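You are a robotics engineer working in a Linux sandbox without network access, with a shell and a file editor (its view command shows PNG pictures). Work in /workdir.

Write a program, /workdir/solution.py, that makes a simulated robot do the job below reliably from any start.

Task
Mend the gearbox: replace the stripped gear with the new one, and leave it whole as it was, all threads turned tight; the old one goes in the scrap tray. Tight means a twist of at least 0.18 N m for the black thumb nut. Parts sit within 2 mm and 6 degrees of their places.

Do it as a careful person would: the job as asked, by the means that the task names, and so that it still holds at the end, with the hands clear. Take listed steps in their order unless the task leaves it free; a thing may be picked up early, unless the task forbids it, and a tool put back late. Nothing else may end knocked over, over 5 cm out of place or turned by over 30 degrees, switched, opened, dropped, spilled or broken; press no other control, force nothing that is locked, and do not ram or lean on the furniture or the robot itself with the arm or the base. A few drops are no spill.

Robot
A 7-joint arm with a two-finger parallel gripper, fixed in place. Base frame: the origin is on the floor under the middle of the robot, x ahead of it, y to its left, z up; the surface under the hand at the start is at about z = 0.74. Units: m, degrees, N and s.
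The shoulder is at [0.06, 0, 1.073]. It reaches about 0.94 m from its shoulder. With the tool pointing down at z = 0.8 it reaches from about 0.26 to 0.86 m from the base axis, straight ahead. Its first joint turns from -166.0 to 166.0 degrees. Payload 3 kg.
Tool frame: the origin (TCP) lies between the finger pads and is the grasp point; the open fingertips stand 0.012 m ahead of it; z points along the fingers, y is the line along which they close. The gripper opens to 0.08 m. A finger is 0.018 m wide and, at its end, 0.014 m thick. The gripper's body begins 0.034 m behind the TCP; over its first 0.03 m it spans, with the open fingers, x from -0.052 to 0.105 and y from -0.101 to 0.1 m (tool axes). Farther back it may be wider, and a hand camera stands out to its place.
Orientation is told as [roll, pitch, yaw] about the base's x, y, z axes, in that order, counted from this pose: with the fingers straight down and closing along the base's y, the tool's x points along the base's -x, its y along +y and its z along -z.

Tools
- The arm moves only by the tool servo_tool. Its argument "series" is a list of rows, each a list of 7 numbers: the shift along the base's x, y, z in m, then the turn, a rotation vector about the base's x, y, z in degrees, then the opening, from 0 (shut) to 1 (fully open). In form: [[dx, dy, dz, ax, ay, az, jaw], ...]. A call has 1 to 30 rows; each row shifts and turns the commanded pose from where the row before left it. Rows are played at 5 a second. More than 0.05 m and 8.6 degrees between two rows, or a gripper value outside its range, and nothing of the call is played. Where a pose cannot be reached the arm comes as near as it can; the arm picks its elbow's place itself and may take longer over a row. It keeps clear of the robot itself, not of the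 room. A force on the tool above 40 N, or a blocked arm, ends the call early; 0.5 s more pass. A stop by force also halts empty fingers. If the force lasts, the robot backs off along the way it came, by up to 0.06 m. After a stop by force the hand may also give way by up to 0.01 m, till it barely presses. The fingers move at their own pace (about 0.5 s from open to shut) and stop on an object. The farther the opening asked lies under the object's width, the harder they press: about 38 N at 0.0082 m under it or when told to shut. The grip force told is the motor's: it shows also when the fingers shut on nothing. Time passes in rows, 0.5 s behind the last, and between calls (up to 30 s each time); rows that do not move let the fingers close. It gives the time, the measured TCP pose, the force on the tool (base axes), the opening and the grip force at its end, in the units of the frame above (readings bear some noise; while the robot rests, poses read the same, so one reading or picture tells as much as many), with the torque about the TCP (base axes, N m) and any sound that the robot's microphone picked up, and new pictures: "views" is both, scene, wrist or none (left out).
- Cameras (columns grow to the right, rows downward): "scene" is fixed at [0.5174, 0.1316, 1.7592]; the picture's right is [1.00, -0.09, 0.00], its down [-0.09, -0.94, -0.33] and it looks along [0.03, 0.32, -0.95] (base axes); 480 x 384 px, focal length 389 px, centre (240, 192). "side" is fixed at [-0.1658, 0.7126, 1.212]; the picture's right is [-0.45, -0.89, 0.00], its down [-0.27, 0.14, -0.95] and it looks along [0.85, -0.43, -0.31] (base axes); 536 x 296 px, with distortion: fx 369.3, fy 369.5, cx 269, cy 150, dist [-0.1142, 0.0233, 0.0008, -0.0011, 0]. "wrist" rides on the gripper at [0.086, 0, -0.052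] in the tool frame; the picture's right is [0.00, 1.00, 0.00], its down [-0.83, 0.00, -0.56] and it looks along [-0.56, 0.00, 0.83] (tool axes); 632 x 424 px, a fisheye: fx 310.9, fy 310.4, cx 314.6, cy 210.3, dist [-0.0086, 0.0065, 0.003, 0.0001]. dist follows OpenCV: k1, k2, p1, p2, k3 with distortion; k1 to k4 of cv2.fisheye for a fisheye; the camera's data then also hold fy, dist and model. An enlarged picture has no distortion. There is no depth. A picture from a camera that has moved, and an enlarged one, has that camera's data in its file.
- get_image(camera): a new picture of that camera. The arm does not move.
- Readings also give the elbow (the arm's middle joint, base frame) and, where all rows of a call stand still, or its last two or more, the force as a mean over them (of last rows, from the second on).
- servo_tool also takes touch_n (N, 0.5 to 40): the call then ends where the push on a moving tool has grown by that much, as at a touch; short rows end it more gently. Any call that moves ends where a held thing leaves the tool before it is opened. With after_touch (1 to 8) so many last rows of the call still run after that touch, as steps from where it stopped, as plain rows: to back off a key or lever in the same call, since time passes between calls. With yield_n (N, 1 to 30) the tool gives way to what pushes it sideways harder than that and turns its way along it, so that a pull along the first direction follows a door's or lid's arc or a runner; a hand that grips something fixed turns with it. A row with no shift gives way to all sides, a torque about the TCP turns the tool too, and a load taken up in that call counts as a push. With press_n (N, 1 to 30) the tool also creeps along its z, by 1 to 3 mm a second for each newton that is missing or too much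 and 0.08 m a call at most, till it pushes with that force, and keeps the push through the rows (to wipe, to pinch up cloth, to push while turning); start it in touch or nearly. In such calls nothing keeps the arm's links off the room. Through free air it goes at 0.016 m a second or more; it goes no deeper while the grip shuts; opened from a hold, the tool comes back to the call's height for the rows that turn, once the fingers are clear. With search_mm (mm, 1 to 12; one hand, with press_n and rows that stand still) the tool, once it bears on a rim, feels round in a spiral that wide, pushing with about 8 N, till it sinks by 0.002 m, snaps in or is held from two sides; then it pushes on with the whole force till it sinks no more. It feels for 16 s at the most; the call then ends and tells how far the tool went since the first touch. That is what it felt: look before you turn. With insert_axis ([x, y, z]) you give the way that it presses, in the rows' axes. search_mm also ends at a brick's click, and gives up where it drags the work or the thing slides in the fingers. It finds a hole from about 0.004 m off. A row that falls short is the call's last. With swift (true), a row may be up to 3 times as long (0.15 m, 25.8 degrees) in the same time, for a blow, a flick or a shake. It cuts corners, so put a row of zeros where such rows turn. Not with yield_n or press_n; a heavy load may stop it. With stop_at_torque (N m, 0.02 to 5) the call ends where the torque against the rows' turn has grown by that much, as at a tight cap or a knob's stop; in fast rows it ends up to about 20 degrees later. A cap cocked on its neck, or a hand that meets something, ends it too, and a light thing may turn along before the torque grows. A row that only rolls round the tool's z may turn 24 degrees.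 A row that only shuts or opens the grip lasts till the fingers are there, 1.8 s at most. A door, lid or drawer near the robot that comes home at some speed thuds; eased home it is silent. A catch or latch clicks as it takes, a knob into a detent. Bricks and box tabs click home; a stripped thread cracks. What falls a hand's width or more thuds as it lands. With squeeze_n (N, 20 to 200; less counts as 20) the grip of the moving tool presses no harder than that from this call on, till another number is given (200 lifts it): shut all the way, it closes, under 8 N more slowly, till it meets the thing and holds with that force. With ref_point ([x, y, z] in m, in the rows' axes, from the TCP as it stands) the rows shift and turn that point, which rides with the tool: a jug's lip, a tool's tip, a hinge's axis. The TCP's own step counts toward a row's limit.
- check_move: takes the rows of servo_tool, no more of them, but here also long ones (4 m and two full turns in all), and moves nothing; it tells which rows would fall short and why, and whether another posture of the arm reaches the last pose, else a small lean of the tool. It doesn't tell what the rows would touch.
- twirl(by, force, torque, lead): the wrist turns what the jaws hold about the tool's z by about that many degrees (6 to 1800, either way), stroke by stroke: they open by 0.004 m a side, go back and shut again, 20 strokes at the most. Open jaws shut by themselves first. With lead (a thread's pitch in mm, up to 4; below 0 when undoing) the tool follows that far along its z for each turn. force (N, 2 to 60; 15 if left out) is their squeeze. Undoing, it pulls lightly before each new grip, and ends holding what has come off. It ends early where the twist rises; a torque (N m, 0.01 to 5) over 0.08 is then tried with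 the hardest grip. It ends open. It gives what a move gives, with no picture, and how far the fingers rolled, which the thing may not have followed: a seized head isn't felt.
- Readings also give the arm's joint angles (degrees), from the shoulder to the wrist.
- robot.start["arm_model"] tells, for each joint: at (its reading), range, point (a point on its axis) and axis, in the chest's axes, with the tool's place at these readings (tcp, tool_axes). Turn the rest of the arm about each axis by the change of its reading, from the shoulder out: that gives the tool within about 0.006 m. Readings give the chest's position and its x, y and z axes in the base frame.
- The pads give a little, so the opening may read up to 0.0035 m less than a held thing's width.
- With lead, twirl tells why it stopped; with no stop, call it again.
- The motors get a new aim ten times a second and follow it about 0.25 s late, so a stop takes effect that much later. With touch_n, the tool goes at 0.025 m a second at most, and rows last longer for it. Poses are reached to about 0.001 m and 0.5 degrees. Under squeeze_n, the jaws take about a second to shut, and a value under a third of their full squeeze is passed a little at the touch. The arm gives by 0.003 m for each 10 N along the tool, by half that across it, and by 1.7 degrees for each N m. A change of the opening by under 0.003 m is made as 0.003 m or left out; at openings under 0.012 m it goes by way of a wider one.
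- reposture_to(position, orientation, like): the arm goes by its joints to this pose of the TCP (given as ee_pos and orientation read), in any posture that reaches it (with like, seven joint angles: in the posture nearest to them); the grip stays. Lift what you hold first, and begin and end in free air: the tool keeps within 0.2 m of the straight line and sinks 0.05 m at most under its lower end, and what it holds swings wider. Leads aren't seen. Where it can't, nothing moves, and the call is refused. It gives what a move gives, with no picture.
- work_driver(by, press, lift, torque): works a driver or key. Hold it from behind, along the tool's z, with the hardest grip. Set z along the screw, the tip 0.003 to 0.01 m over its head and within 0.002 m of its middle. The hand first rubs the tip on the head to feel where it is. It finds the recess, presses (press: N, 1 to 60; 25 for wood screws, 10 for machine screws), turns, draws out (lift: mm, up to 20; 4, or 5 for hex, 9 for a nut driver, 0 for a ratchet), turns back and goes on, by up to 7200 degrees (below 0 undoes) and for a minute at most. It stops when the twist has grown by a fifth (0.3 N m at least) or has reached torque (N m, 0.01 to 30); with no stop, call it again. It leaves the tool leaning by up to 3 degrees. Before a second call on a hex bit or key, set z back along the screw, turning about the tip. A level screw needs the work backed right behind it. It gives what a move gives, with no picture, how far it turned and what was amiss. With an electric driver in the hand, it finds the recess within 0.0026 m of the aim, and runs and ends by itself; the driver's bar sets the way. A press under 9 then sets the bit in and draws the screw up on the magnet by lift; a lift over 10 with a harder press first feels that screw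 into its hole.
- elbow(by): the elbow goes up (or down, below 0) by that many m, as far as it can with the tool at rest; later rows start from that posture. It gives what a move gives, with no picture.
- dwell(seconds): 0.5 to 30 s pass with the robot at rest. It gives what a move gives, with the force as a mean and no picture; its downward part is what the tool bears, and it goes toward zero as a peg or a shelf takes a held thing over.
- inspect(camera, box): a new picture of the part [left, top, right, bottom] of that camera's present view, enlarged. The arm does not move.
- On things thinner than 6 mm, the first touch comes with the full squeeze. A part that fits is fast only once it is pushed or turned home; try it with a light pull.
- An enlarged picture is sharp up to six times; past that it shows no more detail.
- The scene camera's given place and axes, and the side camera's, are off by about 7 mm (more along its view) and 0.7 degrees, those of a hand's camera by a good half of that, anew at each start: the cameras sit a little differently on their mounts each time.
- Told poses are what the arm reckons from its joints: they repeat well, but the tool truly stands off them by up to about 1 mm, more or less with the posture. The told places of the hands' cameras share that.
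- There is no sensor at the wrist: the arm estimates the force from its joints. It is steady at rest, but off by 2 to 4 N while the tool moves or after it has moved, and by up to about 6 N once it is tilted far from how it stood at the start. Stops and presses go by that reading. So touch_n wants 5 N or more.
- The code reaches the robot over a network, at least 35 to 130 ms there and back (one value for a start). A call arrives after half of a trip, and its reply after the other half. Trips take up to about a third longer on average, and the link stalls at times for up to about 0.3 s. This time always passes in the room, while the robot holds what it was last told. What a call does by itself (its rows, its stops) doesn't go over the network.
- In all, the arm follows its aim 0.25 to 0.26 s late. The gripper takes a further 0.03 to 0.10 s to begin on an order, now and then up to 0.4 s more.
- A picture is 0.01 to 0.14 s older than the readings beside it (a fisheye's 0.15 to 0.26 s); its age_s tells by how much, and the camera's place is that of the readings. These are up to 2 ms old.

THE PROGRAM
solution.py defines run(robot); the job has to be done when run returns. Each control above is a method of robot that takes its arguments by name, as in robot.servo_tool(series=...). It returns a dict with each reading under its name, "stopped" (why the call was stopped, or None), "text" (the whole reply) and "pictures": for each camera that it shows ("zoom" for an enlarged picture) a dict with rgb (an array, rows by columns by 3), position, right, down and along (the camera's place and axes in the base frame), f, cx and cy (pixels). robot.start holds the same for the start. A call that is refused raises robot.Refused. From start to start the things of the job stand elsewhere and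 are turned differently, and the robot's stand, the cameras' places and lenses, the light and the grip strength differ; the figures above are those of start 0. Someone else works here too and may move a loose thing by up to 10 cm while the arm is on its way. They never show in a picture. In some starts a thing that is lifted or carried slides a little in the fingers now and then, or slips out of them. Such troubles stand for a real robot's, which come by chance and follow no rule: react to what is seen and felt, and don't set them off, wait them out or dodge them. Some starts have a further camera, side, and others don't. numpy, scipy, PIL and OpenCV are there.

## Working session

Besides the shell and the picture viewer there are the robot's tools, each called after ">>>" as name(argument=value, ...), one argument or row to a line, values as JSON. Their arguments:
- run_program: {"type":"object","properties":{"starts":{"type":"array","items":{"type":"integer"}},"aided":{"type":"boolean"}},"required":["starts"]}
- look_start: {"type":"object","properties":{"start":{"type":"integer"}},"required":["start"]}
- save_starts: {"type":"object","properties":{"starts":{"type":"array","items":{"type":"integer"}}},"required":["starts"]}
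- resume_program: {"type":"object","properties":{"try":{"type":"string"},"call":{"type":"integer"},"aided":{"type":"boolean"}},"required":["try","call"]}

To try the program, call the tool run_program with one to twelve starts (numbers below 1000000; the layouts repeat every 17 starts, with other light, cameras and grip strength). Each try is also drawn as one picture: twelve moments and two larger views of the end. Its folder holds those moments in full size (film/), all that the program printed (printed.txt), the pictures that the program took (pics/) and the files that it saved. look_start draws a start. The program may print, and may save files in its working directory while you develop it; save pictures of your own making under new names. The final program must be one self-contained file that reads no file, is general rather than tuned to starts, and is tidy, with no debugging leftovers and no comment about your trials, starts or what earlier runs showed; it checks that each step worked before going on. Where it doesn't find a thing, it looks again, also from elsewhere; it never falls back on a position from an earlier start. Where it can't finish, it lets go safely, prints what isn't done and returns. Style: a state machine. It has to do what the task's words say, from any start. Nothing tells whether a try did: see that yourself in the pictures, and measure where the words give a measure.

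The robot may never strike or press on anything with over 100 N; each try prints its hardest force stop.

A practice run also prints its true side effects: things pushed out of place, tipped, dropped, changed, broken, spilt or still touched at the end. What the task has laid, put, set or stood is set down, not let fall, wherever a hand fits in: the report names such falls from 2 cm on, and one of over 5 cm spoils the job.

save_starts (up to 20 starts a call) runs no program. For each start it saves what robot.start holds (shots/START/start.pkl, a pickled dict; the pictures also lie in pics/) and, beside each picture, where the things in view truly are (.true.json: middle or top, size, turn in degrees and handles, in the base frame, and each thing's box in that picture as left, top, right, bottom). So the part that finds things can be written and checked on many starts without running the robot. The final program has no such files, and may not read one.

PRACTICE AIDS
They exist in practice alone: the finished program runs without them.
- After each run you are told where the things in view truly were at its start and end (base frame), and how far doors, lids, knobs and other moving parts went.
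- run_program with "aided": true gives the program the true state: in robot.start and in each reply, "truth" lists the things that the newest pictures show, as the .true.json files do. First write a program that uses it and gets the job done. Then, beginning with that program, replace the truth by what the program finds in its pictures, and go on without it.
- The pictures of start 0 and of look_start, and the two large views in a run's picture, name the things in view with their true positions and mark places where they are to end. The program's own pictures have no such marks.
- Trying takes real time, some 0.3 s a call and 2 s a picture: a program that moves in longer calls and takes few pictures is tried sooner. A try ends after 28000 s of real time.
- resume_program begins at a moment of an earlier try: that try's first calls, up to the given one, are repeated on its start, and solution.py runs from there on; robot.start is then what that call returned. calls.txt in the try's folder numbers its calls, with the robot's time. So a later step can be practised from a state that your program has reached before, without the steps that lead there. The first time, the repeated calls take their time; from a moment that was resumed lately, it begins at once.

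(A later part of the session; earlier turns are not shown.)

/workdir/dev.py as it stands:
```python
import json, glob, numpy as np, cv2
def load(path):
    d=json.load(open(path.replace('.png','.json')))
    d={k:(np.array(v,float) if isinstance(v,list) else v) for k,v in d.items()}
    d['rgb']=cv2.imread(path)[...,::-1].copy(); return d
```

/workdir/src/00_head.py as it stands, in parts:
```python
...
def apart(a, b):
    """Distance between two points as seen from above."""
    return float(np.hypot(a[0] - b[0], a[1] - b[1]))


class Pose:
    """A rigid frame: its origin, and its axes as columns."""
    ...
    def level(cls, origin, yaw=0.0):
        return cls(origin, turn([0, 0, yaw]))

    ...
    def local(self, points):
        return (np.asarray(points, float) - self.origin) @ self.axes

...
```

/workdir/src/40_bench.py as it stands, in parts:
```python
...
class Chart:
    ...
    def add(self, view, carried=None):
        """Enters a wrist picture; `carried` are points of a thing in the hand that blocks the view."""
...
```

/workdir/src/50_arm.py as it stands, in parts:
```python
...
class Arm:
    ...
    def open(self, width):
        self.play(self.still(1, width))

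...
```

```bash
cd /workdir && sed -n 245,335p src/60_job.py; cat lib.py st.py ev.sh show.py; cat tmp/t14.py
```

```text
        arm, part = self.arm, self.part
        self.look_at_seat(part)
        self.take(part, tool_pose(part.pose.origin + part.grip_height * UP, self.work_yaw))
        return self.choose

    def park(self):
        """Sets the carried part down on a free piece of the bench."""
        arm, part = self.arm, self.part
        terrain = self.terrain()
        spot = self.free_spot(part, terrain)
        yaws = self.yaws_at(spot) if part.is_round else [self.work_yaw]
        goal = self.roomiest([self.carrying(spot, yaw) for yaw in yaws], terrain, part.opening)
        self.travel(Pose(goal.origin + CARRY_HEIGHT * UP, goal.axes), terrain)
        arm.shift(-(CARRY_HEIGHT - 0.014) * UP, step=0.007)
        touched = arm.feel(-0.024 * UP)
        self.check_width(part)
        gap = arm.tool.origin[2] - goal.origin[2]
        note("park gap", gap / MM)
        if not touched or gap > 0.011:
            raise Trouble("the place on the bench is not free")
        self.let_go(part, LOOSE)
        return self.choose

    def scrap(self):
        """Lays the stripped gear into the tray."""
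        arm, gear, tray = self.arm, self.part, self.tray
        if tray.place == LOST:
            raise Trouble("the scrap tray was not seen")
        terrain = self.terrain(without=tray)
        goal = self.tray_pose(terrain)
        self.travel(Pose(goal.origin + 0.075 * UP, goal.axes), self.terrain())
        if not self.look_at(tray, 0.02):
            self.setbacks += 1
            note("SETBACK tray not there")
            return self.survey if self.setbacks < 12 else self.give_up
        self.look_in_hand()
        goal = self.tray_pose(terrain)
        self.travel(Pose(goal.origin + 0.03 * UP, goal.axes), self.terrain())
        arm.settle(Pose(goal.origin + 0.03 * UP, goal.axes), 1.5 * MM)
        touched = arm.feel(-0.037 * UP)
        self.check_width(gear)
        note("tray gap", (arm.tool.origin[2] - goal.origin[2]) / MM)
        if not touched or arm.tool.origin[2] - goal.origin[2] > 0.008:
            raise Trouble("the gear did not reach the tray's floor")
        self.let_go(gear, SCRAPPED)
        gear.pose = Pose.level([*gear.pose.origin[:2], self.bench.origin[2] + 0.004])
        arm.shift(0.02 * UP, rest=2, jaw=0.05)
        self.look_at(gear, 0.015)
        note("in tray", tray.pose.local(gear.pose.origin))
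        return self.choose

    # -------------------------------------------------------------- states: putting together

    def fetch(self):
        """Picks a part up from the bench."""
        arm, part = self.arm, self.part
        terrain = self.terrain(without=part)
        grip = self.bench_grip(part, terrain)
        self.travel(Pose(grip.origin + 0.045 * UP, grip.axes), self.terrain(), jaw=part.opening + 0.02)
        if not self.look_at(part, 0.012):
            part.place = LOST
            return self.choose
        self.take(part, self.bench_grip(part, terrain))
        return self.choose

    def fit(self):
        """Puts the carried part on its shaft or stud."""
        arm, part = self.arm, self.part
        top = self.box.origin[2] + part.pin_top * MM
        rest = part.seat.origin[2] + (THREAD_TURNS * PITCH if part in self.nuts else 0.0)
        over = np.array([*part.seat.origin[:2], top + 0.004])
        self.travel(self.carrying([*over[:2], self.box.origin[2] + 0.03], self.work_yaw), self.terrain())
        for dx, dy in [(0, 0), (0, 0), (1, 0), (-1, 0), (0, 1), (0, -1)]:
            self.look_in_hand()
            if self.held_tilt > 10.0:
                return self.park
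            goal = self.carrying(over + 1.5 * MM * self.box.axes @ [dx, dy, 0], self.work_yaw, part.seat.yaw)
            arm.move(Pose([*goal.origin[:2], arm.aim.origin[2]], goal.axes))
            arm.move(goal, step=0.008, rest=1)
            arm.settle(goal)
            for push in (7.0, 12.0):
                arm.feel((rest - 0.004 - self.carried_height) * UP, push)
                self.check_width(part)
                note("fit gap", (self.carried_height - rest) / MM, arm.force)
                if self.carried_height < rest + 1.5 * MM:
                    self.let_go(part, SEATED)
                    part.pose = Pose([*part.seat.origin[:2], rest], part.seat.axes)
                    return self.check_seat
                if self.carried_height > top - 2.5 * MM:
                    break
            arm.shift((self.box.origin[2] + 0.03 - self.carried_height) * UP, step=0.006, rest=2)
import glob as _g
for _f in sorted(_g.glob('/workdir/src/*.py')): exec(compile(open(_f).read(),_f,'exec'))
from dev import load
def overlay(view,shape,pose,screens=(),teeth=True,img=None,col=(0,255,0),camera=None,k=1):
    im=cv2.resize(view.rgb[...,::-1],None,fx=k,fy=k,interpolation=cv2.INTER_CUBIC) if img is None else img
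    s=pose(shape.outline(pose,(camera or view.camera).origin,screens))
    for p in view.project(s.mean(1),camera):
        p=(p+.5)*k-.5
        if np.all(np.abs(p)<5000): cv2.circle(im,(int(p[0]*16),int(p[1]*16)),12,col,-1,cv2.LINE_AA,4)
    return im
import pickle
def undump(path):
    d=pickle.load(open(path,'rb'))
    def un(x):
        if isinstance(x,tuple) and x and isinstance(x[0],str):
            if x[0]=='Pose': return Pose(x[1],x[2])
            if x[0]=='Prism': return Prism(*x[1:])
            if x[0]=='Fit': return Fit(un(x[1]),x[2])
            if x[0]=='View':
                v=View.__new__(View); v.lens=x[1]; v.rgb=cv2.imdecode(x[2],1); v.camera=v.told=un(x[3]); v.smoothed={}; return v
            if x[0]=='Chart':
                c=Chart(un(x[1])); c.tints=x[2].astype(np.float32); c.seen=x[3]; return c
        if isinstance(x,list): return [un(y) for y in x]
        return x
    return {k:un(v) for k,v in d.items()}
SHAPES={'left thumb nut':NUT,'right thumb nut':NUT,'top plate':PLATE,'double gear':DOUBLE,'spacer':SPACER,'stripped gear':GEAR,'new gear':GEAR,'scrap tray':TRAY}
def show(paths,out='/workdir/tmp/m.png',cols=3,size=420,gain=1.5,over=True):
    from mont import mont
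    ims=[]
    for p in paths:
        d=undump(p); v=d['view']; k=size/v.rgb.shape[0]
        im=np.clip(cv2.resize(v.rgb[...,::-1],None,fx=k,fy=k,interpolation=cv2.INTER_AREA)*gain,0,255).astype(np.uint8)
        if over: im=overlay(v,SHAPES[d['shape']],d['fit'].pose,d['screens'],img=im,k=k)
        im=im[::-1,::-1].copy()
        cv2.putText(im,'%s %.2f'%('/'.join(p.split('/')[-2:]).replace('.pkl',''),d['fit'].quality),(3,14),0,0.42,(0,255,255),1)
        ims.append(im)
    mont(ims,out,cols)
import sys,glob,re
import numpy as np
def nums(s): return [float(x) for x in re.findall(r'-?\d+\.?\d*(?:e-?\d+)?',s)]
for run in sys.argv[1:]:
  for d in sorted(glob.glob('/workdir/runs/%03d_start*'%int(run)),key=lambda d:int(d.split('start')[1])):
    L=open(d+'/log.txt').read().split('\n'); out=[]; t=0; pick=None; q=[]; gaps=[]; held=0; pos=None; dist=0; tot=0
    for l in L:
        m=re.match(r'\d+ \w+ \{.*?\} ([\d.]+) \[(.*?)\]',l)
        if m:
            t=float(m[1]); p=np.array(nums(m[2]))
            if pick is not None and pos is not None: dist+=np.linalg.norm(p-pos)
            pos=p
            if 'left the tool' in l and pick is not None:
                out.append('SLIP %s +%.0fs %.2fm z%.3f%s'%(pick[1],t-pick[0],dist,p[2],' thud' if 'thud' in l else '')); held+=t-pick[0]; tot+=dist; pick=None
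            if 'passed its limit' in l: out.append('FORCE@%d'%int(l.split()[0]))
            if 'out of reach' in l and ' servo ' in l: out.append('short@%d'%int(l.split()[0]))
            if 'crack' in l: out.append('CRACK')
        if '# PICK' in l: pick=(t,l.split('PICK ')[1][:9]); dist=0
        if '# DROP' in l and pick: held+=t-pick[0]; tot+=dist; pick=None
        m=re.match(r'   # (hand|look) ([a-z ]+) \[(.*?)\] (.*)',l)
        if m:
            dv=np.array(nums(m[3])); qq=max(nums(m[4].split(']')[-1]) or [0]); q.append((qq,m[1][0]+':'+m[2][:8]))
            if m[1]=='hand' and np.linalg.norm(dv)>2.5: out.append('slide %s %s'%(m[2][:9],np.round(dv,1)))
            if m[1]=='look' and np.linalg.norm(dv)>6.5: out.append('off %s %s'%(m[2][:9],np.round(dv,0)))
        if '# fit gap' in l: gaps.append(round(nums(l)[0],1))
        if 'SETBACK' in l and 'left the tool' not in l:
            s='!'+l.split('SETBACK ')[1][:50]
            if s not in out: out.append(s)
    print(d.split('start')[1],'t%.0f held %.0fs %.1fm'%(t,held,tot),'minq',' '.join('%.2f %s'%x for x in sorted(q)[:2]),'gaps',gaps,'|','; '.join(out))
#!/bin/sh
# ev.sh run start pattern before after
grep -n -B${4:-3} -A${5:-3} -E "$3" runs/$1_start$2/log.txt | cut -c1-${W:-230}
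import sys,glob
from lib import *
import argparse
ap=argparse.ArgumentParser(); ap.add_argument('items',nargs='+'); ap.add_argument('-c',type=int,default=3); ap.add_argument('-s',type=int,default=420); ap.add_argument('-n',action='store_true'); ap.add_argument('-g',type=float,default=1.5)
a=ap.parse_args()
paths=[]
for it in a.items:   # run:start:dump,dump
    r,s,ds=it.split(':')
    for d in ds.split(','): paths+=glob.glob('/workdir/runs/%03d_start%s/d%03d_*.pkl'%(int(r),s,int(d)))
show(paths,cols=a.c,size=a.s,over=not a.n,gain=a.g)
import sys; sys.path.insert(0,'/workdir')
from lib import *
import glob
NAMES={'left thumb nut':'black thumb nut','right thumb nut':'black thumb nut','top plate':'gearbox top plate','spacer':'shaft collar'}
def true_of(d,near):
    c=[t for t in d['truth'] if t['name']==NAMES.get(d['shape'],d['shape']) and 'centre' in t]
    return min(c,key=lambda t:np.linalg.norm(np.array(t['centre'])-near)) if c else None
if __name__=='__main__':
  for p in sorted(glob.glob('/workdir/runs/%03d_*/d*_hand.pkl'%int(sys.argv[1]))):
    d=undump(p); sh=SHAPES[d['shape']]; f=d['fit']; c=f.pose([0,0,sh.height/2]); t=true_of(d,c); tool=d['tool']
    if sh not in (DOUBLE,SPACER): continue
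    e=(c-t['centre'])@tool.axes/MM if t else None
    h=tool.inverse()@f.pose; g=tool.inverse()@d['guess']
    print(p[-21:-9],d['shape'][:8].ljust(8),'err',np.round(e,1) if t else None,'held',np.round(h.origin/MM,1),'guess',np.round(g.origin/MM,1),'tilt',round(np.degrees(h.axes[0,2]),1),t and t['tilt'],'q %.2f'%f.quality)
```

```bash
cd /workdir && python3 st.py 016; ls runs | tail -30; ls shots; nproc; free -g
```

```text
170 t701 held 141s 3.4m minq 0.05 l:right th 0.66 l:stripped gaps [0.3, 12.7, -0.7, 32.7, 0.2, -0.1, 0.6, 0.7] | FORCE@106; off right thu [-11.  -4.   0.]
171 t626 held 123s 2.9m minq 0.62 l:stripped 0.65 l:stripped gaps [0.3, -0.0, 0.2, -0.0, 0.6, 0.2] | FORCE@101; off stripped  [-6. -3.  0.]
173 t645 held 129s 3.0m minq 0.66 l:stripped 0.70 l:stripped gaps [0.1, -0.8, -0.1, 0.1, 3.2, 0.1, 0.3] | 
174 t23 held 0s 0.0m minq  gaps [] | short@3; short@5; short@7; short@9; short@13; short@15; !the gearbox was not seen from enough sides
175 t650 held 130s 3.4m minq 0.52 h:double g 0.61 l:stripped gaps [0.4, -0.4, 0.1, -0.1, 0.3, 0.1] | slide double ge [-1.4  0.3 -4.6]
176 t624 held 122s 3.2m minq 0.71 l:stripped 0.74 h:stripped gaps [-0.0, 12.8, -0.6, -0.0, -0.2, 0.6, 0.5] | 
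177 t25 held 0s 0.0m minq  gaps [] | short@3; short@5; short@7; short@9; short@13; short@15; !the gearbox was not seen from enough sides
179 t623 held 117s 3.0m minq 0.65 l:stripped 0.70 l:stripped gaps [0.2, -0.4, 0.5, -0.3, -0.1, 0.4] | FORCE@99
180 t665 held 127s 3.5m minq 0.57 h:double g 0.68 l:stripped gaps [0.3, -0.7, -0.1, 0.1, 0.5, -0.0] | SLIP new gear +3s 0.06m z0.801; slide double ge [-1.8 -0.1 -5.3]
181 t377 held 72s 1.7m minq 0.60 l:stripped 0.65 h:stripped gaps [] | !the gear did not reach the tray's floor; slide stripped  [-2.9 -0.5 -0.1]; SLIP new gear +3s 0.12m z0.845; !the place is out of reach; short@175; short@177; short@179; short@181; short@183; short@185; short@187
182 t655 held 130s 3.0m minq 0.59 h:double g 0.69 l:stripped gaps [-0.1, -0.7, 38.5, -0.1, -0.6, 0.1, 0.1] | slide double ge [-1.9  0.4 -3.2]; slide double ge [ 1.8 -0.4  3.2]
183 t623 held 126s 3.0m minq 0.67 l:stripped 0.70 h:stripped gaps [0.3, -0.1, 0.1, -0.3, 0.3, 0.1] | !the gear did not reach the tray's floor
008_start8
009_start8
010_start8
011_start8
012_start0
012_start3
012_start8
013_start1
013_start10
013_start11
013_start12
013_start13
013_start14
013_start5
013_start6
013_start9
014_start8
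015_start2
016_start170
016_start171
016_start173
016_start174
016_start175
016_start176
016_start177
016_start179
016_start180
016_start181
016_start182
016_start183
0
1
10
11
12
13
14
15
16
2
3
4
5
6
7
8
9
2
               total        used        free      shared  buff/cache   available
Mem:               3           0           3           0           0           3
Swap:              0           0           0
```

```bash
cd /workdir && sed -n 335,385p src/60_job.py; python3 - <<'E'
import pickle,json
s=pickle.load(open('shots/4/start.pkl','rb'))
print({k:v for k,v in s.items() if k not in('pictures','text')})
print(s['text'])
E
```

```text
            arm.shift((self.box.origin[2] + 0.03 - self.carried_height) * UP, step=0.006, rest=2)
        raise Trouble(f"the {part.name} does not go on")

    def check_seat(self):
        part, expected = self.part, self.part.pose
        self.arm.play(self.arm.still(2, part.opening + 0.02))
        found = self.look_at(part, 0.003, give=0.003)
        note("seat check", found, (part.pose.origin - expected.origin) / MM)
        part.pose = expected
        return self.choose

    def screw_on(self):
        """Turns the nut down until three strokes running are stopped at once by its twist."""
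        arm, nut = self.arm, self.part
        start = STROKE_START - STROKE
        self.come_round(nut, nut.pose.origin[2], start)
        arm.shut(TIGHTEN_SQUEEZE)
        stops = 0
        for _ in range(20):
            self.check_width(nut)
            sink = min(STROKE / 360 * PITCH, arm.aim.origin[2] - nut.seat.origin[2] - nut.grip_height)
            twist = min(TIGHT, 0.008 * arm.reading["grasp_force"])
            stopped = arm.play(arm.roll_rows(-STROKE, -max(sink, 0.0)), stop_at_torque=twist)
            stops = stops + 1 if stopped and arm.roll - start < 100.0 else 0
            if stops == 3:
                nut.screwed, nut.pose = True, nut.seat
                arm.open(nut.opening)
                arm.shift(0.035 * UP, step=0.01)
                return self.check_seat
            arm.regrip(nut.opening, arm.roll - start)
        raise Trouble("the nut does not get tight")

    # -------------------------------------------------------------- looking at parts

    def screens(self, part):
        """What may stand between the camera and a part."""
        screens = self.arm.finger_screens() + [(self.box, body) for body in UPRIGHTS]
        for other in self.things:
            if other is not part and other.place in (SEATED, HELD):
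                pose = self.arm.tool @ self.held if other.place == HELD else other.pose
                screens += [(pose, body) for body in other.shape.solids]
        return screens

    def look_at(self, part, reach, give=0.0):
        """Measures a part that stands level near where it is thought to be; tells whether it is there."""
        view = self.arm.close_up(part.pose.origin + part.shape.height / 2 * UP, part.size[0] / 2 * 1.15 + reach + 0.004)
        halves = (0, 180) if part is self.plate and part.place == LOOSE else (0,)
        coarseness = (0.7 if part.is_round else 1.2 if part is self.plate else 2.5) * MM
        fits = [match(view, part.shape, [part.pose.moved([0, 0, 0, 0, 0, half + a]) for a in steps(0 if part.is_round else 8, 1.5)],
                      level_shifts(reach, coarseness), [0.004 - give, 0.004 - give, give, 0, 0, 2 * (not part.is_round)],
                      self.screens(part), coarseness) for half in halves]
{'stopped': None, 'clock': 0.0, 'ee_pos': [0.1222, 0.4523, 1.0822], 'orientation': [0.0, 0.0, 0.0], 'wrist_force': [-0.1, 0.3, 0.0], 'moment': [-0.03, -0.01, 0.0], 'opening': 0.0799, 'grasp_force': 0.1, 'joint angles': [76.1, -16.2, 5.7, 134.5, 1.8, 61.6, 80.7], 'elbow': [0.0501, -0.007, 1.399], 'chest position': [0.0001, -0.0001, 1.0729], 'chest axes': [[1.0, 0.0, 0.0], [0.0, 1.0, 0.0], [0.0, 0.0, 1.0]], 'arm_model': {'at': [76.08, -16.19, 5.73, 134.5, 1.77, 61.64, 80.73], 'range': [[-164.0, 164.0], [-99.0, 99.0], [-164.0, 164.0], [6.0, 174.0], [-164.0, 164.0], [-33.0, 179.0], [-209.0, 119.0]], 'point': [[0.06, 0.0, 0.0], [0.06, 0.0, 0.0], [0.0388, -0.0855, 0.3035], [0.0498, -0.007, 0.3264], [0.1079, 0.3655, 0.2164], [0.1079, 0.3655, 0.2164], [0.1221, 0.4523, 0.1094]], 'axis': [[0.0, 0.0, 1.0], [-0.9707, 0.2405, 0.0], [-0.0671, -0.2707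, 0.9603], [-0.9889, 0.1461, -0.0279], [0.1417, 0.8684, -0.4753], [-0.987, 0.1607, -0.0006], [0.0006, -0.0004, -1.0]], 'slides': [False, False, False, False, False, False, False], 'tcp': [0.1222, 0.4523, 0.0094], 'tool_axes': [[-1.0, -0.0004, -0.0006], [-0.0004, 1.0, -0.0004], [0.0006, -0.0004, -1.0]]}}
clock: 0.0
ee_pos: [0.1222, 0.4523, 1.0822]
orientation: [0.0, 0.0, 0.0]
wrist_force: [-0.1, 0.3, 0.0]
moment: [-0.03, -0.01, 0.0]
opening: 0.0799
grasp_force: 0.1
joint angles: [76.1, -16.2, 5.7, 134.5, 1.8, 61.6, 80.7]
elbow: [0.0501, -0.007, 1.399]
chest position: [0.0001, -0.0001, 1.0729]
chest axes: [[1.0, 0.0, 0.0], [0.0, 1.0, 0.0], [0.0, 0.0, 1.0]]
```

```bash
cd /workdir && cut -c1-260 runs/016_start174/log.txt | head -30; cat runs/016_start174/calls.txt | head; ls runs/016_start174; cut -c1-260 runs/016_start170/log.txt | head -40
```

```text
   # STATE find_gearbox left thumb nut
1 inspect {'camera': 'scene', 'box': [140, 107, 246, 213]}
   # coarse [0.1528 0.7387 0.7879] 0.185 0.767
   # STATE measure_gearbox left thumb nut
2 servo {'n': 1} 1.4 [-0.1681, 0.3748, 1.0631] [0.0, 0.0, 0.0] F [0.03, 0.0, -0.01] Mz 0.0 w 0.08 0.0 j 53 60 92 e1.34 
REFUSED reposture_to {'position': [0.12540863477923306, 0.5203888290218823, 1.01], 'orientation': [0.0, 0.0, 132.85763565306428], 'like': [82.85763565306426, 0.0, 0.0, 120.0, 0.0, 60.0, -50.0]} it found no way there; nothing moved
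3 servo {'n': 17} 4.5 [-0.0811, 0.4174, 1.0467] [-0.1, 0.0, 39.1] F [0.1, -1.7, -0.2] Mz 0.12 w 0.08 0.0 j 16 66 19 e1.16 out of reach, approached as far as the arm can: row 6 (row 6: the arm would meet the robot's body; short by 0.02 m and 8.0 degrees)
4 elbow {'by': 0.1} 5.3 [-0.0814, 0.4173, 1.0468] [-0.1, 0.0, 39.0] F [0.0, -1.7, -0.1] Mz 0.12 w 0.08 0.1 j 16 66 19 e1.16 out of reach, approached as far as the arm can: row 1
REFUSED reposture_to {'position': [0.12540863477923306, 0.5203888290218823, 1.01], 'orientation': [0.0, 0.0, 132.85763565306428], 'like': [82.85763565306426, 0.0, 0.0, 120.0, 0.0, 60.0, -50.0]} it found no way there; nothing moved
5 servo {'n': 12} 7.4 [-0.03, 0.4435, 1.0379] [0.0, 0.0, 62.7] F [0.5, -1.4, -0.4] Mz 0.04 w 0.08 0.0 j 0 63 -15 e1.06 out of reach, approached as far as the arm can: row 4 (row 4: the arm would meet the robot's body; short by 0.019 m and 8.0 degrees)
6 elbow {'by': 0.1} 8.2 [-0.0301, 0.4434, 1.038] [0.0, 0.0, 62.6] F [0.5, -1.5, -0.2] Mz 0.03 w 0.08 0.2 j 0 63 -15 e1.06 out of reach, approached as far as the arm can: row 1
7 servo {'n': 10} 9.4 [0.0133, 0.507, 1.0168] [0.1, 0.1, 64.9] F [-1.0, -0.7, -0.6] Mz -0.06 w 0.08 0.0 j -6 72 -17 e1.13 out of reach, approached as far as the arm can: row 3 (row 3: the arm would meet the robot's body; short by 0.042 m and 1.0 degrees)
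8 inspect {'camera': 'wrist', 'box': [207, 220, 379, 392]}
9 servo {'n': 9} 10.9 [0.0144, 0.5078, 1.0149] [0.0, 0.0, 63.9] F [-0.7, -1.1, -0.4] Mz -0.05 w 0.08 0.0 j -7 72 -16 e1.13 out of reach, approached as far as the arm can: row 1 (row 1: the arm would meet the robot's body; short by 0.011 m and 6.0 degrees)
10 inspect {'camera': 'wrist', 'box': [225, 247, 359, 381]}
11 servo {'n': 12} 14.6 [-0.0536, 0.5095, 1.0142] [0.2, 0.2, 143.6] F [1.71, -1.19, -0.88] Mz 0.02 w 0.08 0.0 j 0 75 -86 e1.16 
12 inspect {'camera': 'wrist', 'box': [0, 57, 146, 203]}
13 servo {'n': 21} 19.0 [-0.0017, 0.5083, 1.0143] [-0.1, 0.2, -101.2] F [0.1, 0.2, -0.2] Mz 0.03 w 0.08 0.1 j -4 74 -208 e1.15 out of reach, approached as far as the arm can: row 15 (row 15: the arm would meet the robot's body; short by 0.002 m and 3.0 degrees
14 inspect {'camera': 'wrist', 'box': [363, 0, 539, 176]}
15 servo {'n': 12} 20.8 [0.0133, 0.5084, 1.0142] [0.0, 0.1, -117.4] F [-1.5, -1.9, 0.0] Mz 0.02 w 0.08 0.1 j -5 73 -194 e1.14 out of reach, approached as far as the arm can: row 3 (row 3: the arm would meet the robot's body; short by 0.006 m and 6.0 degrees)
16 inspect {'camera': 'wrist', 'box': [281, 0, 457, 176]}
17 servo {'n': 5} 23.1 [-0.0549, 0.5089, 1.0141] [0.0, 0.2, -117.3] F [0.49, -1.17, -0.2] Mz 0.06 w 0.08 0.0 j 0 75 -186 e1.15 
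18 inspect {'camera': 'wrist', 'box': [332, 0, 500, 168]}
   # SETBACK the gearbox was not seen from enough sides
   # STATE give_up left thumb nut
1 0.1 s inspect
2 1.4 s servo_tool
3 4.5 s servo_tool
4 5.3 s elbow
5 7.4 s servo_tool
6 8.2 s elbow
7 9.4 s servo_tool
8 9.4 s inspect
9 10.9 s servo_tool
10 11.0 s inspect
calls.txt
film
film.png
log.txt
pics
printed.txt
solution.py
   # STATE find_gearbox left thumb nut
1 inspect {'camera': 'scene', 'box': [115, 135, 249, 269]}
   # coarse [0.6303 0.4832 0.7823] -44.76 0.857
   # STATE measure_gearbox left thumb nut
2 servo {'n': 1} 1.6 [0.4261, 0.292, 1.0896] [0.0, -0.1, 0.1] F [0.03, -0.02, -0.01] Mz 0.02 w 0.0801 0.0 j 36 1 38 e1.40 
3 repos {'position': [0.4624259569703987, 0.3409743854746208, 1.01], 'orientation': [0.0, 0.0, 90.2674916869442], 'like': [40.26749168694419, 0.0, 0.0, 120.0, 0.0, 60.0, -50.0]} 4.4 [0.4624, 0.3407, 1.0097] [-0.2, 0.0, 90.4] F [-0.1, 0.8, -0.8] Mz 0.01 w 0.080
4 servo {'n': 10} 7.0 [0.6069, 0.4639, 0.9505] [0.1, -0.1, 30.2] F [1.02, 0.86, 1.5] Mz -0.18 w 0.0801 0.0 j 44 -5 7 e1.28 
5 inspect {'camera': 'wrist', 'box': [167, 27, 473, 333]}
6 servo {'n': 9} 10.3 [0.6422, 0.4861, 0.8578] [0.3, -0.1, -19.8] F [1.0, 0.41, 0.99] Mz 0.01 w 0.0801 0.1 j 48 -12 54 e1.20 
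7 inspect {'camera': 'wrist', 'box': [126, 35, 500, 409]}
8 servo {'n': 13} 14.2 [0.5937, 0.5336, 0.8574] [0.4, -0.1, 60.2] F [1.76, 1.01, 2.74] Mz -0.09 w 0.0801 0.1 j 43 2 -14 e1.20 
9 inspect {'camera': 'wrist', 'box': [31, 15, 405, 389]}
10 servo {'n': 21} 19.7 [0.6419, 0.4856, 0.8581] [0.1, -0.1, -149.9] F [1.89, 0.81, 1.47] Mz -0.18 w 0.0801 0.1 j 23 25 -159 e1.19 
11 inspect {'camera': 'wrist', 'box': [127, 35, 501, 409]}
12 servo {'n': 12} 23.4 [0.6905, 0.4378, 0.8573] [0.2, -0.2, 135.0] F [0.63, 1.88, 0.74] Mz -0.3 w 0.0801 0.1 j 26 13 -94 e1.18 
13 inspect {'camera': 'wrist', 'box': [155, 104, 475, 424]}
14 servo {'n': 5} 25.7 [0.6418, 0.486, 0.8579] [0.2, -0.2, 135.1] F [1.97, 0.78, 1.14] Mz -0.13 w 0.0801 0.0 j 30 14 -89 e1.20 
15 inspect {'camera': 'wrist', 'box': [127, 35, 501, 409]}
   # calib [0.6382 0.4786 0.7831] -44.994 [-0.0045 -0.0058 -0.0042 -0.1068  0.0313  0.226 ] 0.881
16 servo {'n': 3} 27.8 [0.6468, 0.4702, 0.8208] [0.2, -0.2, 135.1] F [0.8, 2.3, 1.3] Mz -0.16 w 0.0 27.7 j 29 14 -89 e1.18 
17 servo {'touch_n': 6.0, 'n': 9} 29.4 [0.647, 0.4707, 0.8105] [0.1, -0.2, 135.1] F [1.4, 1.5, 2.6] Mz 0.11 w 0.0 27.3 j 29 14 -89 e1.18 stopped in row 5: TOUCH
   # calib [0.6382 0.4785 0.7905] -44.99 [-0.0044 -0.0016 -0.0103 -0.1113  0.0243  0.223 ] 0.889
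18 servo {'n': 2} 30.6 [0.647, 0.4704, 0.8505] [0.1, -0.2, 135.0] F [2.0, 0.9, 0.6] Mz -0.09 w 0.0 27.5 j 28 14 -89 e1.20 
   # STATE survey left thumb nut
19 servo {'n': 1} 31.8 [0.647, 0.4705, 0.8504] [0.1, -0.2, 135.0] F [1.93, 0.94, 0.93] Mz -0.08 w 0.0798 0.1 j 28 14 -89 e1.20 
20 servo {'n': 2} 32.8 [0.6467, 0.4702, 0.8796] [0.2, -0.2, 135.0] F [0.7, 1.8, 0.8] Mz -0.17 w 0.0798 0.1 j 28 15 -90 e1.21 
21 servo {'n': 14} 36.2 [0.5177, 0.3157, 1.0202] [0.1, 0.1, 44.8] F [1.75, 1.8, 1.47] Mz 0.06 w 0.0798 0.0 j 28 5 -9 e1.38 
22 get_image {'camera': 'wrist'}
23 servo {'n': 8} 38.5 [0.6585, 0.4567, 1.0203] [0.1, 0.1, 44.8] F [1.87, 1.35, 0.83] Mz 0.03 w 0.0798 0.0 j 33 6 -5 e1.25 
24 get_image {'camera': 'wrist'}
   # patch new gear [ 0.0728  0.104  -0.05  ] [0.0494 0.0494] 0.14
   # patch new gear [ 0.1655  0.2287 -0.05  ] [0.0165 0.0124] 2.155
   # patch scrap tray [ 0.1888  0.0724 -0.05  ] [0.1122 0.1006] 0.323
   @ dump 1 chart
   # STATE choose left thumb nut
   # STATE unscrew left thumb nut
25 servo {'n': 16} 43.4 [0.5894, 0.5263, 0.847] [0.0, 0.3, 135.1] F [2.39, 1.2, 2.02] Mz 0.03 w 0.0576 0.1 j 30 20 -80 e1.20 
26 inspect {'camera': 'wrist', 'box': [270, 204, 376, 310]}
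   # look left thumb nut [-0.1427  0.0427  0.    ] [0.59   0.5267 0.7985] 0.901
   @ dump 2 look
```

>>> save_starts(
  starts=[174,177,200,201,202,203,204,205,206,207,208,209,210,211,212,213,214,215,216,217],
)

```text
shots/174: start.pkl, pics/000_scene.true.json, pics/000_wrist.true.json, pics/000_side.true.json
shots/177: start.pkl, pics/000_scene.true.json, pics/000_wrist.true.json, pics/000_side.true.json
shots/200: start.pkl, pics/000_scene.true.json, pics/000_wrist.true.json, pics/000_side.true.json
shots/201: start.pkl, pics/000_scene.true.json, pics/000_wrist.true.json, pics/000_side.true.json
shots/202: start.pkl, pics/000_scene.true.json, pics/000_wrist.true.json, pics/000_side.true.json
shots/203: start.pkl, pics/000_scene.true.json, pics/000_wrist.true.json, pics/000_side.true.json
shots/204: start.pkl, pics/000_scene.true.json, pics/000_wrist.true.json, pics/000_side.true.json
shots/205: start.pkl, pics/000_scene.true.json, pics/000_wrist.true.json, pics/000_side.true.json
shots/206: start.pkl, pics/000_scene.true.json, pics/000_wrist.true.json, pics/000_side.true.json
shots/207: start.pkl, pics/000_scene.true.json, pics/000_wrist.true.json, pics/000_side.true.json
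shots/208: start.pkl, pics/000_scene.true.json, pics/000_wrist.true.json, pics/000_side.true.json
shots/209: start.pkl, pics/000_scene.true.json, pics/000_wrist.true.json, pics/000_side.true.json
shots/210: start.pkl, pics/000_scene.true.json, pics/000_wrist.true.json, pics/000_side.true.json
shots/211: start.pkl, pics/000_scene.true.json, pics/000_wrist.true.json, pics/000_side.true.json
shots/212: start.pkl, pics/000_scene.true.json, pics/000_wrist.true.json, pics/000_side.true.json
shots/213: start.pkl, pics/000_scene.true.json, pics/000_wrist.true.json, pics/000_side.true.json
shots/214: start.pkl, pics/000_scene.true.json, pics/000_wrist.true.json, pics/000_side.true.json
shots/215: start.pkl, pics/000_scene.true.json, pics/000_wrist.true.json, pics/000_side.true.json
shots/216: start.pkl, pics/000_scene.true.json, pics/000_wrist.true.json, pics/000_side.true.json
shots/217: start.pkl, pics/000_scene.true.json, pics/000_wrist.true.json, pics/000_side.true.json
```

```bash
cd /workdir && python3 - <<'E'
import pickle,json,glob,numpy as np
for d in sorted(glob.glob('shots/*'),key=lambda d:int(d.split('/')[1])):
    s=pickle.load(open(d+'/start.pkl','rb'))
    T=json.load(open(d+'/pics/000_scene.true.json'))
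    T=T if isinstance(T,list) else T.get('things',T)
    g=[t for t in T if t['name']=='gearbox top plate']
    sh=np.add(s['chest position'],s['arm_model']['point'][0])
    c=np.array(g[0]['centre']) if g else None
    print(d.split('/')[1].rjust(4),int(d.split('/')[1])%17,s['ee_pos'],s['joint angles'],list(s['pictures']),np.round(sh,2),None if c is None else ('az %.0f r %.2f yaw %.0f'%(np.degrees(np.arctan2(*(c-sh)[1::-1])),np.hypot(*(c-sh)[:2]),g[0]['yaw'])))
E
```

```text
   0 0 [0.1874, 0.3469, 1.0843] [69.7, -32.4, 0.1, 148.2, 0.2, 64.3, 69.7] ['scene', 'wrist', 'side'] [0.06 0.   1.07] az 40 r 0.75 yaw -45
   1 1 [0.3536, 0.3372, 1.059] [48.7, -16.4, 0.3, 138.4, 0.1, 58.1, 48.9] ['scene', 'wrist', 'side'] [0.06 0.   1.07] az 36 r 0.76 yaw -45
   2 2 [0.3678, 0.3167, 1.0238] [45.4, -14.8, 0.4, 142.4, 0.1, 52.5, 45.8] ['scene', 'wrist', 'side'] [0.06 0.   1.07] az 85 r 0.64 yaw 0
   3 3 [-0.2356, 0.417, 1.0359] [39.6, 55.3, 101.6, 124.1, -55.0, 79.6, -195.9] ['scene', 'wrist', 'side'] [ 0.06 -0.    1.07] az 94 r 0.69 yaw 0
   4 4 [0.1222, 0.4523, 1.0822] [76.1, -16.2, 5.7, 134.5, 1.8, 61.6, 80.7] ['scene', 'wrist', 'side'] [ 0.06 -0.    1.07] az 82 r 0.75 yaw 0
   5 5 [0.3549, 0.3305, 1.0467] [48.7, -16.3, -0.4, 140.2, -0.1, 56.1, 48.4] ['scene', 'wrist', 'side'] [ 0.06 -0.    1.07] az 39 r 0.70 yaw -45
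   6 6 [0.1321, 0.5369, 1.0231] [81.2, 1.9, 1.1, 123.7, -0.1, 54.3, 82.4] ['scene', 'wrist', 'side'] [0.06 0.   1.07] az 65 r 0.71 yaw 0
   7 7 [0.2234, 0.33, 1.0486] [62.5, -30.6, 1.2, 152.3, 0.7, 58.3, 63.2] ['scene', 'wrist', 'side'] [0.06 0.   1.07] az 90 r 0.69 yaw 0
   8 8 [0.3706, 0.0732, 1.0904] [24.6, -44.0, -10.0, 154.4, -7.3, 69.3, 19.9] ['scene', 'wrist', 'side'] [0.06 0.   1.07] az -1 r 0.58 yaw -90
   9 9 [0.3768, 0.0552, 1.1116] [15.9, -43.7, -5.1, 151.5, -3.8, 72.0, 13.3] ['scene', 'wrist', 'side'] [0.06 0.   1.07] az -5 r 0.68 yaw -90
  10 10 [0.3866, 0.2934, 1.0164] [41.2, -14.6, 0.7, 143.4, 0.2, 51.3, 41.7] ['scene', 'wrist', 'side'] [0.06 0.   1.07] az 90 r 0.74 yaw 0
  11 11 [-0.186, 0.3661, 1.0519] [54.5, -39.4, 62.4, 137.7, 37.4, 68.2, 94.7] ['scene', 'wrist', 'side'] [0.06 0.   1.07] az 90 r 0.74 yaw 0
  12 12 [0.0117, 0.4017, 1.0303] [59.6, -27.2, 36.2, 147.5, 18.9, 56.5, 82.0] ['scene', 'wrist', 'side'] [0.06 0.   1.07] az 90 r 0.69 yaw 0
  13 13 [0.3857, 0.1182, 1.0178] [19.5, -32.7, 0.4, 158.6, 0.2, 53.9, 19.6] ['scene', 'wrist', 'side'] [0.06 0.   1.07] az -19 r 0.67 yaw -90
  14 14 [-0.1147, 0.4613, 1.0528] [63.3, -11.6, 45.8, 130.5, 9.8, 58.1, 103.3] ['scene', 'wrist', 'side'] [ 0.06 -0.    1.07] az 78 r 0.76 yaw 0
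  15 15 [-0.0338, 0.4773, 1.0526] [76.8, -10.1, 23.6, 132.0, 4.9, 57.3, 97.5] ['scene', 'wrist', 'side'] [ 0.06 -0.    1.07] az 94 r 0.74 yaw 0
  16 16 [0.2109, 0.3546, 1.0962] [66.3, -30.0, 0.6, 144.5, 0.4, 65.4, 66.8] ['scene', 'wrist', 'side'] [ 0.06 -0.    1.07] az 85 r 0.64 yaw 0
 174 4 [-0.1681, 0.3749, 1.0631] [53.1, -39.9, 60.5, 137.2, 36.6, 69.6, 92.2] ['scene', 'wrist', 'side'] [0.06 0.   1.07] az 82 r 0.75 yaw 0
 177 7 [-0.1932, 0.3619, 1.1001] [54.0, -43.4, 58.9, 132.5, 37.2, 76.9, 94.2] ['scene', 'wrist', 'side'] [0.06 0.   1.07] az 90 r 0.69 yaw 0
 200 13 [0.251, -0.4765, 1.0877] [-64.5, -6.6, -3.6, 123.7, -0.5, 62.8, -67.9] ['scene', 'wrist', 'side'] [0.06 0.   1.07] az -19 r 0.66 yaw -90
 201 14 [0.1665, 0.462, 1.0488] [76.5, -11.0, 0.5, 134.5, 0.1, 56.6, 77.1] ['scene', 'wrist', 'side'] [0.06 0.   1.07] az 78 r 0.76 yaw 0
 202 15 [0.2257, 0.3403, 1.0744] [64.1, -30.2, 0.0, 148.0, 0.0, 62.2, 64.2] ['scene', 'wrist', 'side'] [0.06 0.   1.07] az 94 r 0.74 yaw 0
 203 16 [0.3961, 0.2217, 1.0923] [33.2, -26.4, 0.2, 142.3, 0.1, 64.1, 33.4] ['scene', 'wrist', 'side'] [ 0.06 -0.    1.07] az 85 r 0.64 yaw 0
 204 0 [0.4687, 0.1244, 1.0454] [16.5, -19.0, 0.4, 143.0, 0.2, 56.0, 16.8] ['scene', 'wrist', 'side'] [ 0.06 -0.    1.07] az 40 r 0.75 yaw -45
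 205 1 [0.5517, -0.0253, 1.1048] [-0.5, -10.9, -2.3, 125.8, -0.6, 65.1, -2.5] ['scene', 'wrist', 'side'] [0.06 0.   1.07] az 36 r 0.76 yaw -45
 206 2 [-0.1843, 0.3667, 1.0827] [52.7, -43.3, 60.4, 134.5, 38.3, 74.5, 92.7] ['scene', 'wrist', 'side'] [0.06 0.   1.07] az 85 r 0.64 yaw 0
 207 3 [0.3155, 0.2629, 1.1101] [41.5, -34.2, 3.8, 145.6, 2.4, 68.6, 43.8] ['scene', 'wrist', 'side'] [0.06 0.   1.07] az 94 r 0.69 yaw 0
 208 4 [0.0805, 0.4393, 1.042] [67.3, -17.5, 19.4, 141.1, 6.9, 55.7, 81.9] ['scene', 'wrist', 'side'] [0.06 0.   1.07] az 82 r 0.75 yaw 0
 209 5 [0.4959, 0.0579, 1.0341] [6.4, -16.0, 1.2, 141.9, 0.4, 54.1, 7.3] ['scene', 'wrist', 'side'] [ 0.06 -0.    1.07] az 39 r 0.70 yaw -45
 210 6 [0.0497, 0.4786, 1.0814] [58.8, -14.2, 30.6, 130.6, 8.2, 62.0, 84.9] ['scene', 'wrist', 'side'] [ 0.06 -0.    1.07] az 65 r 0.71 yaw 0
 211 7 [0.0446, 0.4536, 1.0752] [59.3, -18.9, 30.7, 135.5, 10.9, 61.5, 83.3] ['scene', 'wrist', 'side'] [ 0.06 -0.    1.07] az 90 r 0.69 yaw 0
 212 8 [0.4778, 0.0165, 1.0349] [2.2, -19.9, 0.0, 145.5, 0.0, 54.5, 2.3] ['scene', 'wrist', 'side'] [0.06 0.   1.07] az -1 r 0.58 yaw -90
 213 9 [0.357, -0.2584, 1.0718] [-13.0, -30.1, -25.9, 145.6, -14.4, 62.7, -29.2] ['scene', 'wrist', 'side'] [0.06 0.   1.07] az -5 r 0.68 yaw -90
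 214 10 [0.0527, 0.3776, 1.0509] [70.9, -30.6, 19.3, 150.4, 11.3, 59.3, 81.9] ['scene', 'wrist', 'side'] [0.06 0.   1.07] az 90 r 0.74 yaw 0
 215 11 [0.0883, 0.4102, 1.0923] [71.4, -25.6, 13.3, 141.0, 6.4, 64.1, 80.8] ['scene', 'wrist', 'side'] [0.06 0.   1.07] az 90 r 0.74 yaw 0
 216 12 [0.374, 0.3098, 1.1114] [44.6, -20.2, 0.1, 134.0, 0.0, 66.2, 44.7] ['scene', 'wrist', 'side'] [ 0.06 -0.    1.07] az 90 r 0.69 yaw 0
 217 13 [0.4475, -0.0321, 1.0784] [-3.4, -28.4, -1.2, 146.0, -0.6, 62.4, -4.3] ['scene', 'wrist', 'side'] [ 0.06 -0.    1.07] az -19 r 0.66 yaw -90
```

```bash
cd /workdir && grep -l "left the tool" runs/*/log.txt runs/*/printed.txt 2>/dev/null; W=220 sh ev.sh 015 2 "left the tool" 3 1; W=220 sh ev.sh 016 180 "left the tool" 4 0 | head -8;  W=220 sh ev.sh 016 181 "left the tool" 6 0 | head -8
```

```text
runs/015_start2/log.txt
runs/016_start180/log.txt
runs/016_start181/log.txt
runs/015_start2/printed.txt
runs/016_start180/printed.txt
runs/016_start181/printed.txt
315-   @ dump 20 look
316-   # STATE survey stripped gear
317-193 servo {'n': 2} 343.5 [0.3006, 0.7116, 0.8806] [-0.1, 0.0, 176.6] F [0.1, -0.4, -0.8] Mz -0.09 w 0.0148 25.7 j 39 52 -84 e1.17 
318:194 servo {'n': 13} 344.8 [0.2572, 0.6367, 0.9191] [-0.2, -0.1, 152.2] F [-0.7, 0.4, -1.6] Mz -0.14 w 0.0 33.9 j 26 57 -54 e1.26 heard: thud | stopped in row 4: the held thing left the tool; the commanded pose is now
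319:   # SETBACK the arm was stopped: stopped in row 4: the held thing left the tool; the commanded pose is now the measured one
320-   # STATE recover stripped gear
--
497-246 servo {'n': 4} 429.8 [0.1641, 0.5242, 0.7837] [0.2, -0.1, 138.7] F [2.3, 0.8, 0.1] Mz 0.1 w 0.0273 0.0 j -55 137 -93 e1.28 
498-247 servo {'touch_n': 8.0, 'n': 6} 431.6 [0.1646, 0.5244, 0.7616] [0.2, -0.1, 138.8] F [0.5, -0.3, 1.3] Mz -0.01 w 0.0273 0.0 j -57 140 -95 e1.26 
499-248 servo {'squeeze_n': 32.0, 'n': 1} 433.3 [0.1644, 0.5244, 0.7618] [0.2, -0.1, 138.8] F [0.06, -0.15, 1.23] Mz -0.05 w 0.0154 26.3 j -57 140 -95 e1.27 
500:249 servo {'n': 4} 434.9 [0.1639, 0.5249, 0.7826] [0.2, -0.1, 138.8] F [0.8, 0.0, -0.8] Mz -0.01 w 0.0026 0.0 j -55 137 -94 e1.28 stopped in row 4: the held thing left the tool; the commanded pose is now the measured
501:   # SETBACK the arm was stopped: stopped in row 4: the held thing left the tool; the commanded pose is now the measured one
502-   # STATE recover new gear
238-   # PICK new gear
239-152 servo {'n': 4} 315.4 [0.1507, 0.5792, 0.7816] [0.1, -0.3, -173.8] F [1.0, 0.4, -2.5] Mz 0.02 w 0.0155 32.6 j 67 12 -95 e1.29 
240-   # STATE choose new gear
241-   # STATE fit new gear
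242:153 servo {'n': 13} 316.9 [0.138, 0.6116, 0.801] [0.1, 0.2, -175.1] F [0.0, -0.4, 0.7] Mz 0.05 w 0.0 25.7 j 71 11 -94 e1.28 stopped in row 3: the held thing left the tool; the commanded pose is now the measured one
243:   # SETBACK the arm was stopped: stopped in row 3: the held thing left the tool; the commanded pose is now the measured one
254-157 servo {'squeeze_n': 32.0, 'n': 1} 338.7 [0.1431, 0.84, 0.7647] [0.0, 21.2, -110.9] F [-0.06, -0.06, 0.86] Mz 0.15 w 0.0155 27.5 j 74 19 -148 e1.07 
255-   # PICK new gear
256-158 servo {'n': 4} 340.1 [0.1428, 0.8396, 0.7845] [0.1, 21.1, -110.9] F [0.6, 0.0, -1.8] Mz -0.04 w 0.0155 27.5 j 74 20 -147 e1.09 
257-   # STATE choose new gear
258-   # STATE park new gear
259-   # plan [ 0.1972 -0.1598 -0.0255] roll -104.746 lean 21.2 stretch 0.525 crowd 0.0
260:159 servo {'n': 19} 342.0 [0.1778, 0.7646, 0.8449] [0.0, 21.3, -132.1] F [0.7, -0.1, -0.5] Mz -0.03 w 0.0 32.1 j 73 10 -121 e1.21 stopped in row 6: the held thing left the tool; the commanded pose is now the measured
261:   # SETBACK the arm was stopped: stopped in row 6: the held thing left the tool; the commanded pose is now the measured one
```

```bash
cd /workdir && python3 - <<'E'
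import pickle,json,glob,numpy as np
from lib import *
for n in range(17):
    d='shots/%d'%n
    s=pickle.load(open(d+'/start.pkl','rb'))
    T={}
    for cam in ('wrist','side','scene'):
        try: L=json.load(open(d+'/pics/000_%s.true.json'%cam))
        except: continue
        L=L if isinstance(L,list) else L.get('things',L)
        for t in L: T[t['name']]=t
    g=T['gearbox top plate']; box=Pose.level(g['centre'],g['yaw']); sh=np.array([0.06,0,1.073])
    out=[]
    for k,t in T.items():
        if k in('new gear','scrap tray'):
            c=t.get('centre') or t.get('top'); out.append('%s uv %s r %.2f'%(k[:5],np.round(box.local(c)[:2],2),apart(c,sh)))
    print(n,'box r %.2f'%apart(box.origin,sh),'shoulder uv',np.round(box.local(sh)[:2],2),out)
print(list(T))
E
```

```text
0 box r 0.75 shoulder uv [-0.07 -0.75] ['new g uv [0.07 0.11] r 0.87', 'scrap uv [0.18 0.07] r 0.86']
1 box r 0.76 shoulder uv [-0.12 -0.75] ['new g uv [-0.04 -0.12] r 0.63', 'scrap uv [0.19 0.07] r 0.87']
2 box r 0.64 shoulder uv [-0.05 -0.64] ['new g uv [ 0.05 -0.12] r 0.53', 'scrap uv [0.18 0.07] r 0.75']
3 box r 0.69 shoulder uv [ 0.05 -0.69] ['new g uv [ 0.23 -0.05] r 0.67', 'scrap uv [0.18 0.07] r 0.77']
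4 box r 0.75 shoulder uv [-0.1  -0.74] ['new g uv [ 0.06 -0.13] r 0.63', 'scrap uv [0.18 0.07] r 0.86']
5 box r 0.70 shoulder uv [-0.07 -0.7 ] ['new g uv [-0.16 -0.02] r 0.68', 'scrap uv [ 0.24 -0.01] r 0.76']
6 box r 0.71 shoulder uv [-0.3  -0.64] ['new g uv [-0.15 -0.1 ] r 0.56', 'scrap uv [ 0.07 -0.13] r 0.63']
7 box r 0.69 shoulder uv [-0.   -0.69] ['new g uv [ 0.13 -0.12] r 0.59', 'scrap uv [0.18 0.07] r 0.78']
8 box r 0.58 shoulder uv [-0.01 -0.58] ['new g uv [-0.15  0.01] r 0.61', 'scrap uv [ 0.21 -0.02] r 0.61']
9 box r 0.68 shoulder uv [-0.06 -0.68] ['new g uv [-0.11  0.08] r 0.76', 'scrap uv [ 0.16 -0.13] r 0.59']
10 box r 0.74 shoulder uv [-0.   -0.74] ['new g uv [ 0.09 -0.16] r 0.59', 'scrap uv [0.17 0.01] r 0.77']
11 box r 0.74 shoulder uv [-0.   -0.74] ['new g uv [0.08 0.1 ] r 0.85', 'scrap uv [0.18 0.07] r 0.83']
12 box r 0.69 shoulder uv [-0.   -0.69] ['new g uv [0.2  0.08] r 0.80', 'scrap uv [ 0.19 -0.14] r 0.58']
13 box r 0.67 shoulder uv [-0.21 -0.63] ['new g uv [-0.1   0.11] r 0.75', 'scrap uv [0.18 0.07] r 0.80']
14 box r 0.76 shoulder uv [-0.15 -0.74] ['new g uv [ 0.15 -0.03] r 0.77', 'scrap uv [0.18 0.07] r 0.88']
15 box r 0.74 shoulder uv [ 0.05 -0.74] ['new g uv [ 0.21 -0.07] r 0.69', 'scrap uv [0.18 0.07] r 0.82']
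16 box r 0.64 shoulder uv [-0.05 -0.64] ['new g uv [ 0.22 -0.06] r 0.64', 'scrap uv [0.18 0.07] r 0.75']
['new gear', 'double gear', 'input pinion', 'gearbox top plate', 'black thumb nut', 'stripped gear', 'scrap tray']
```

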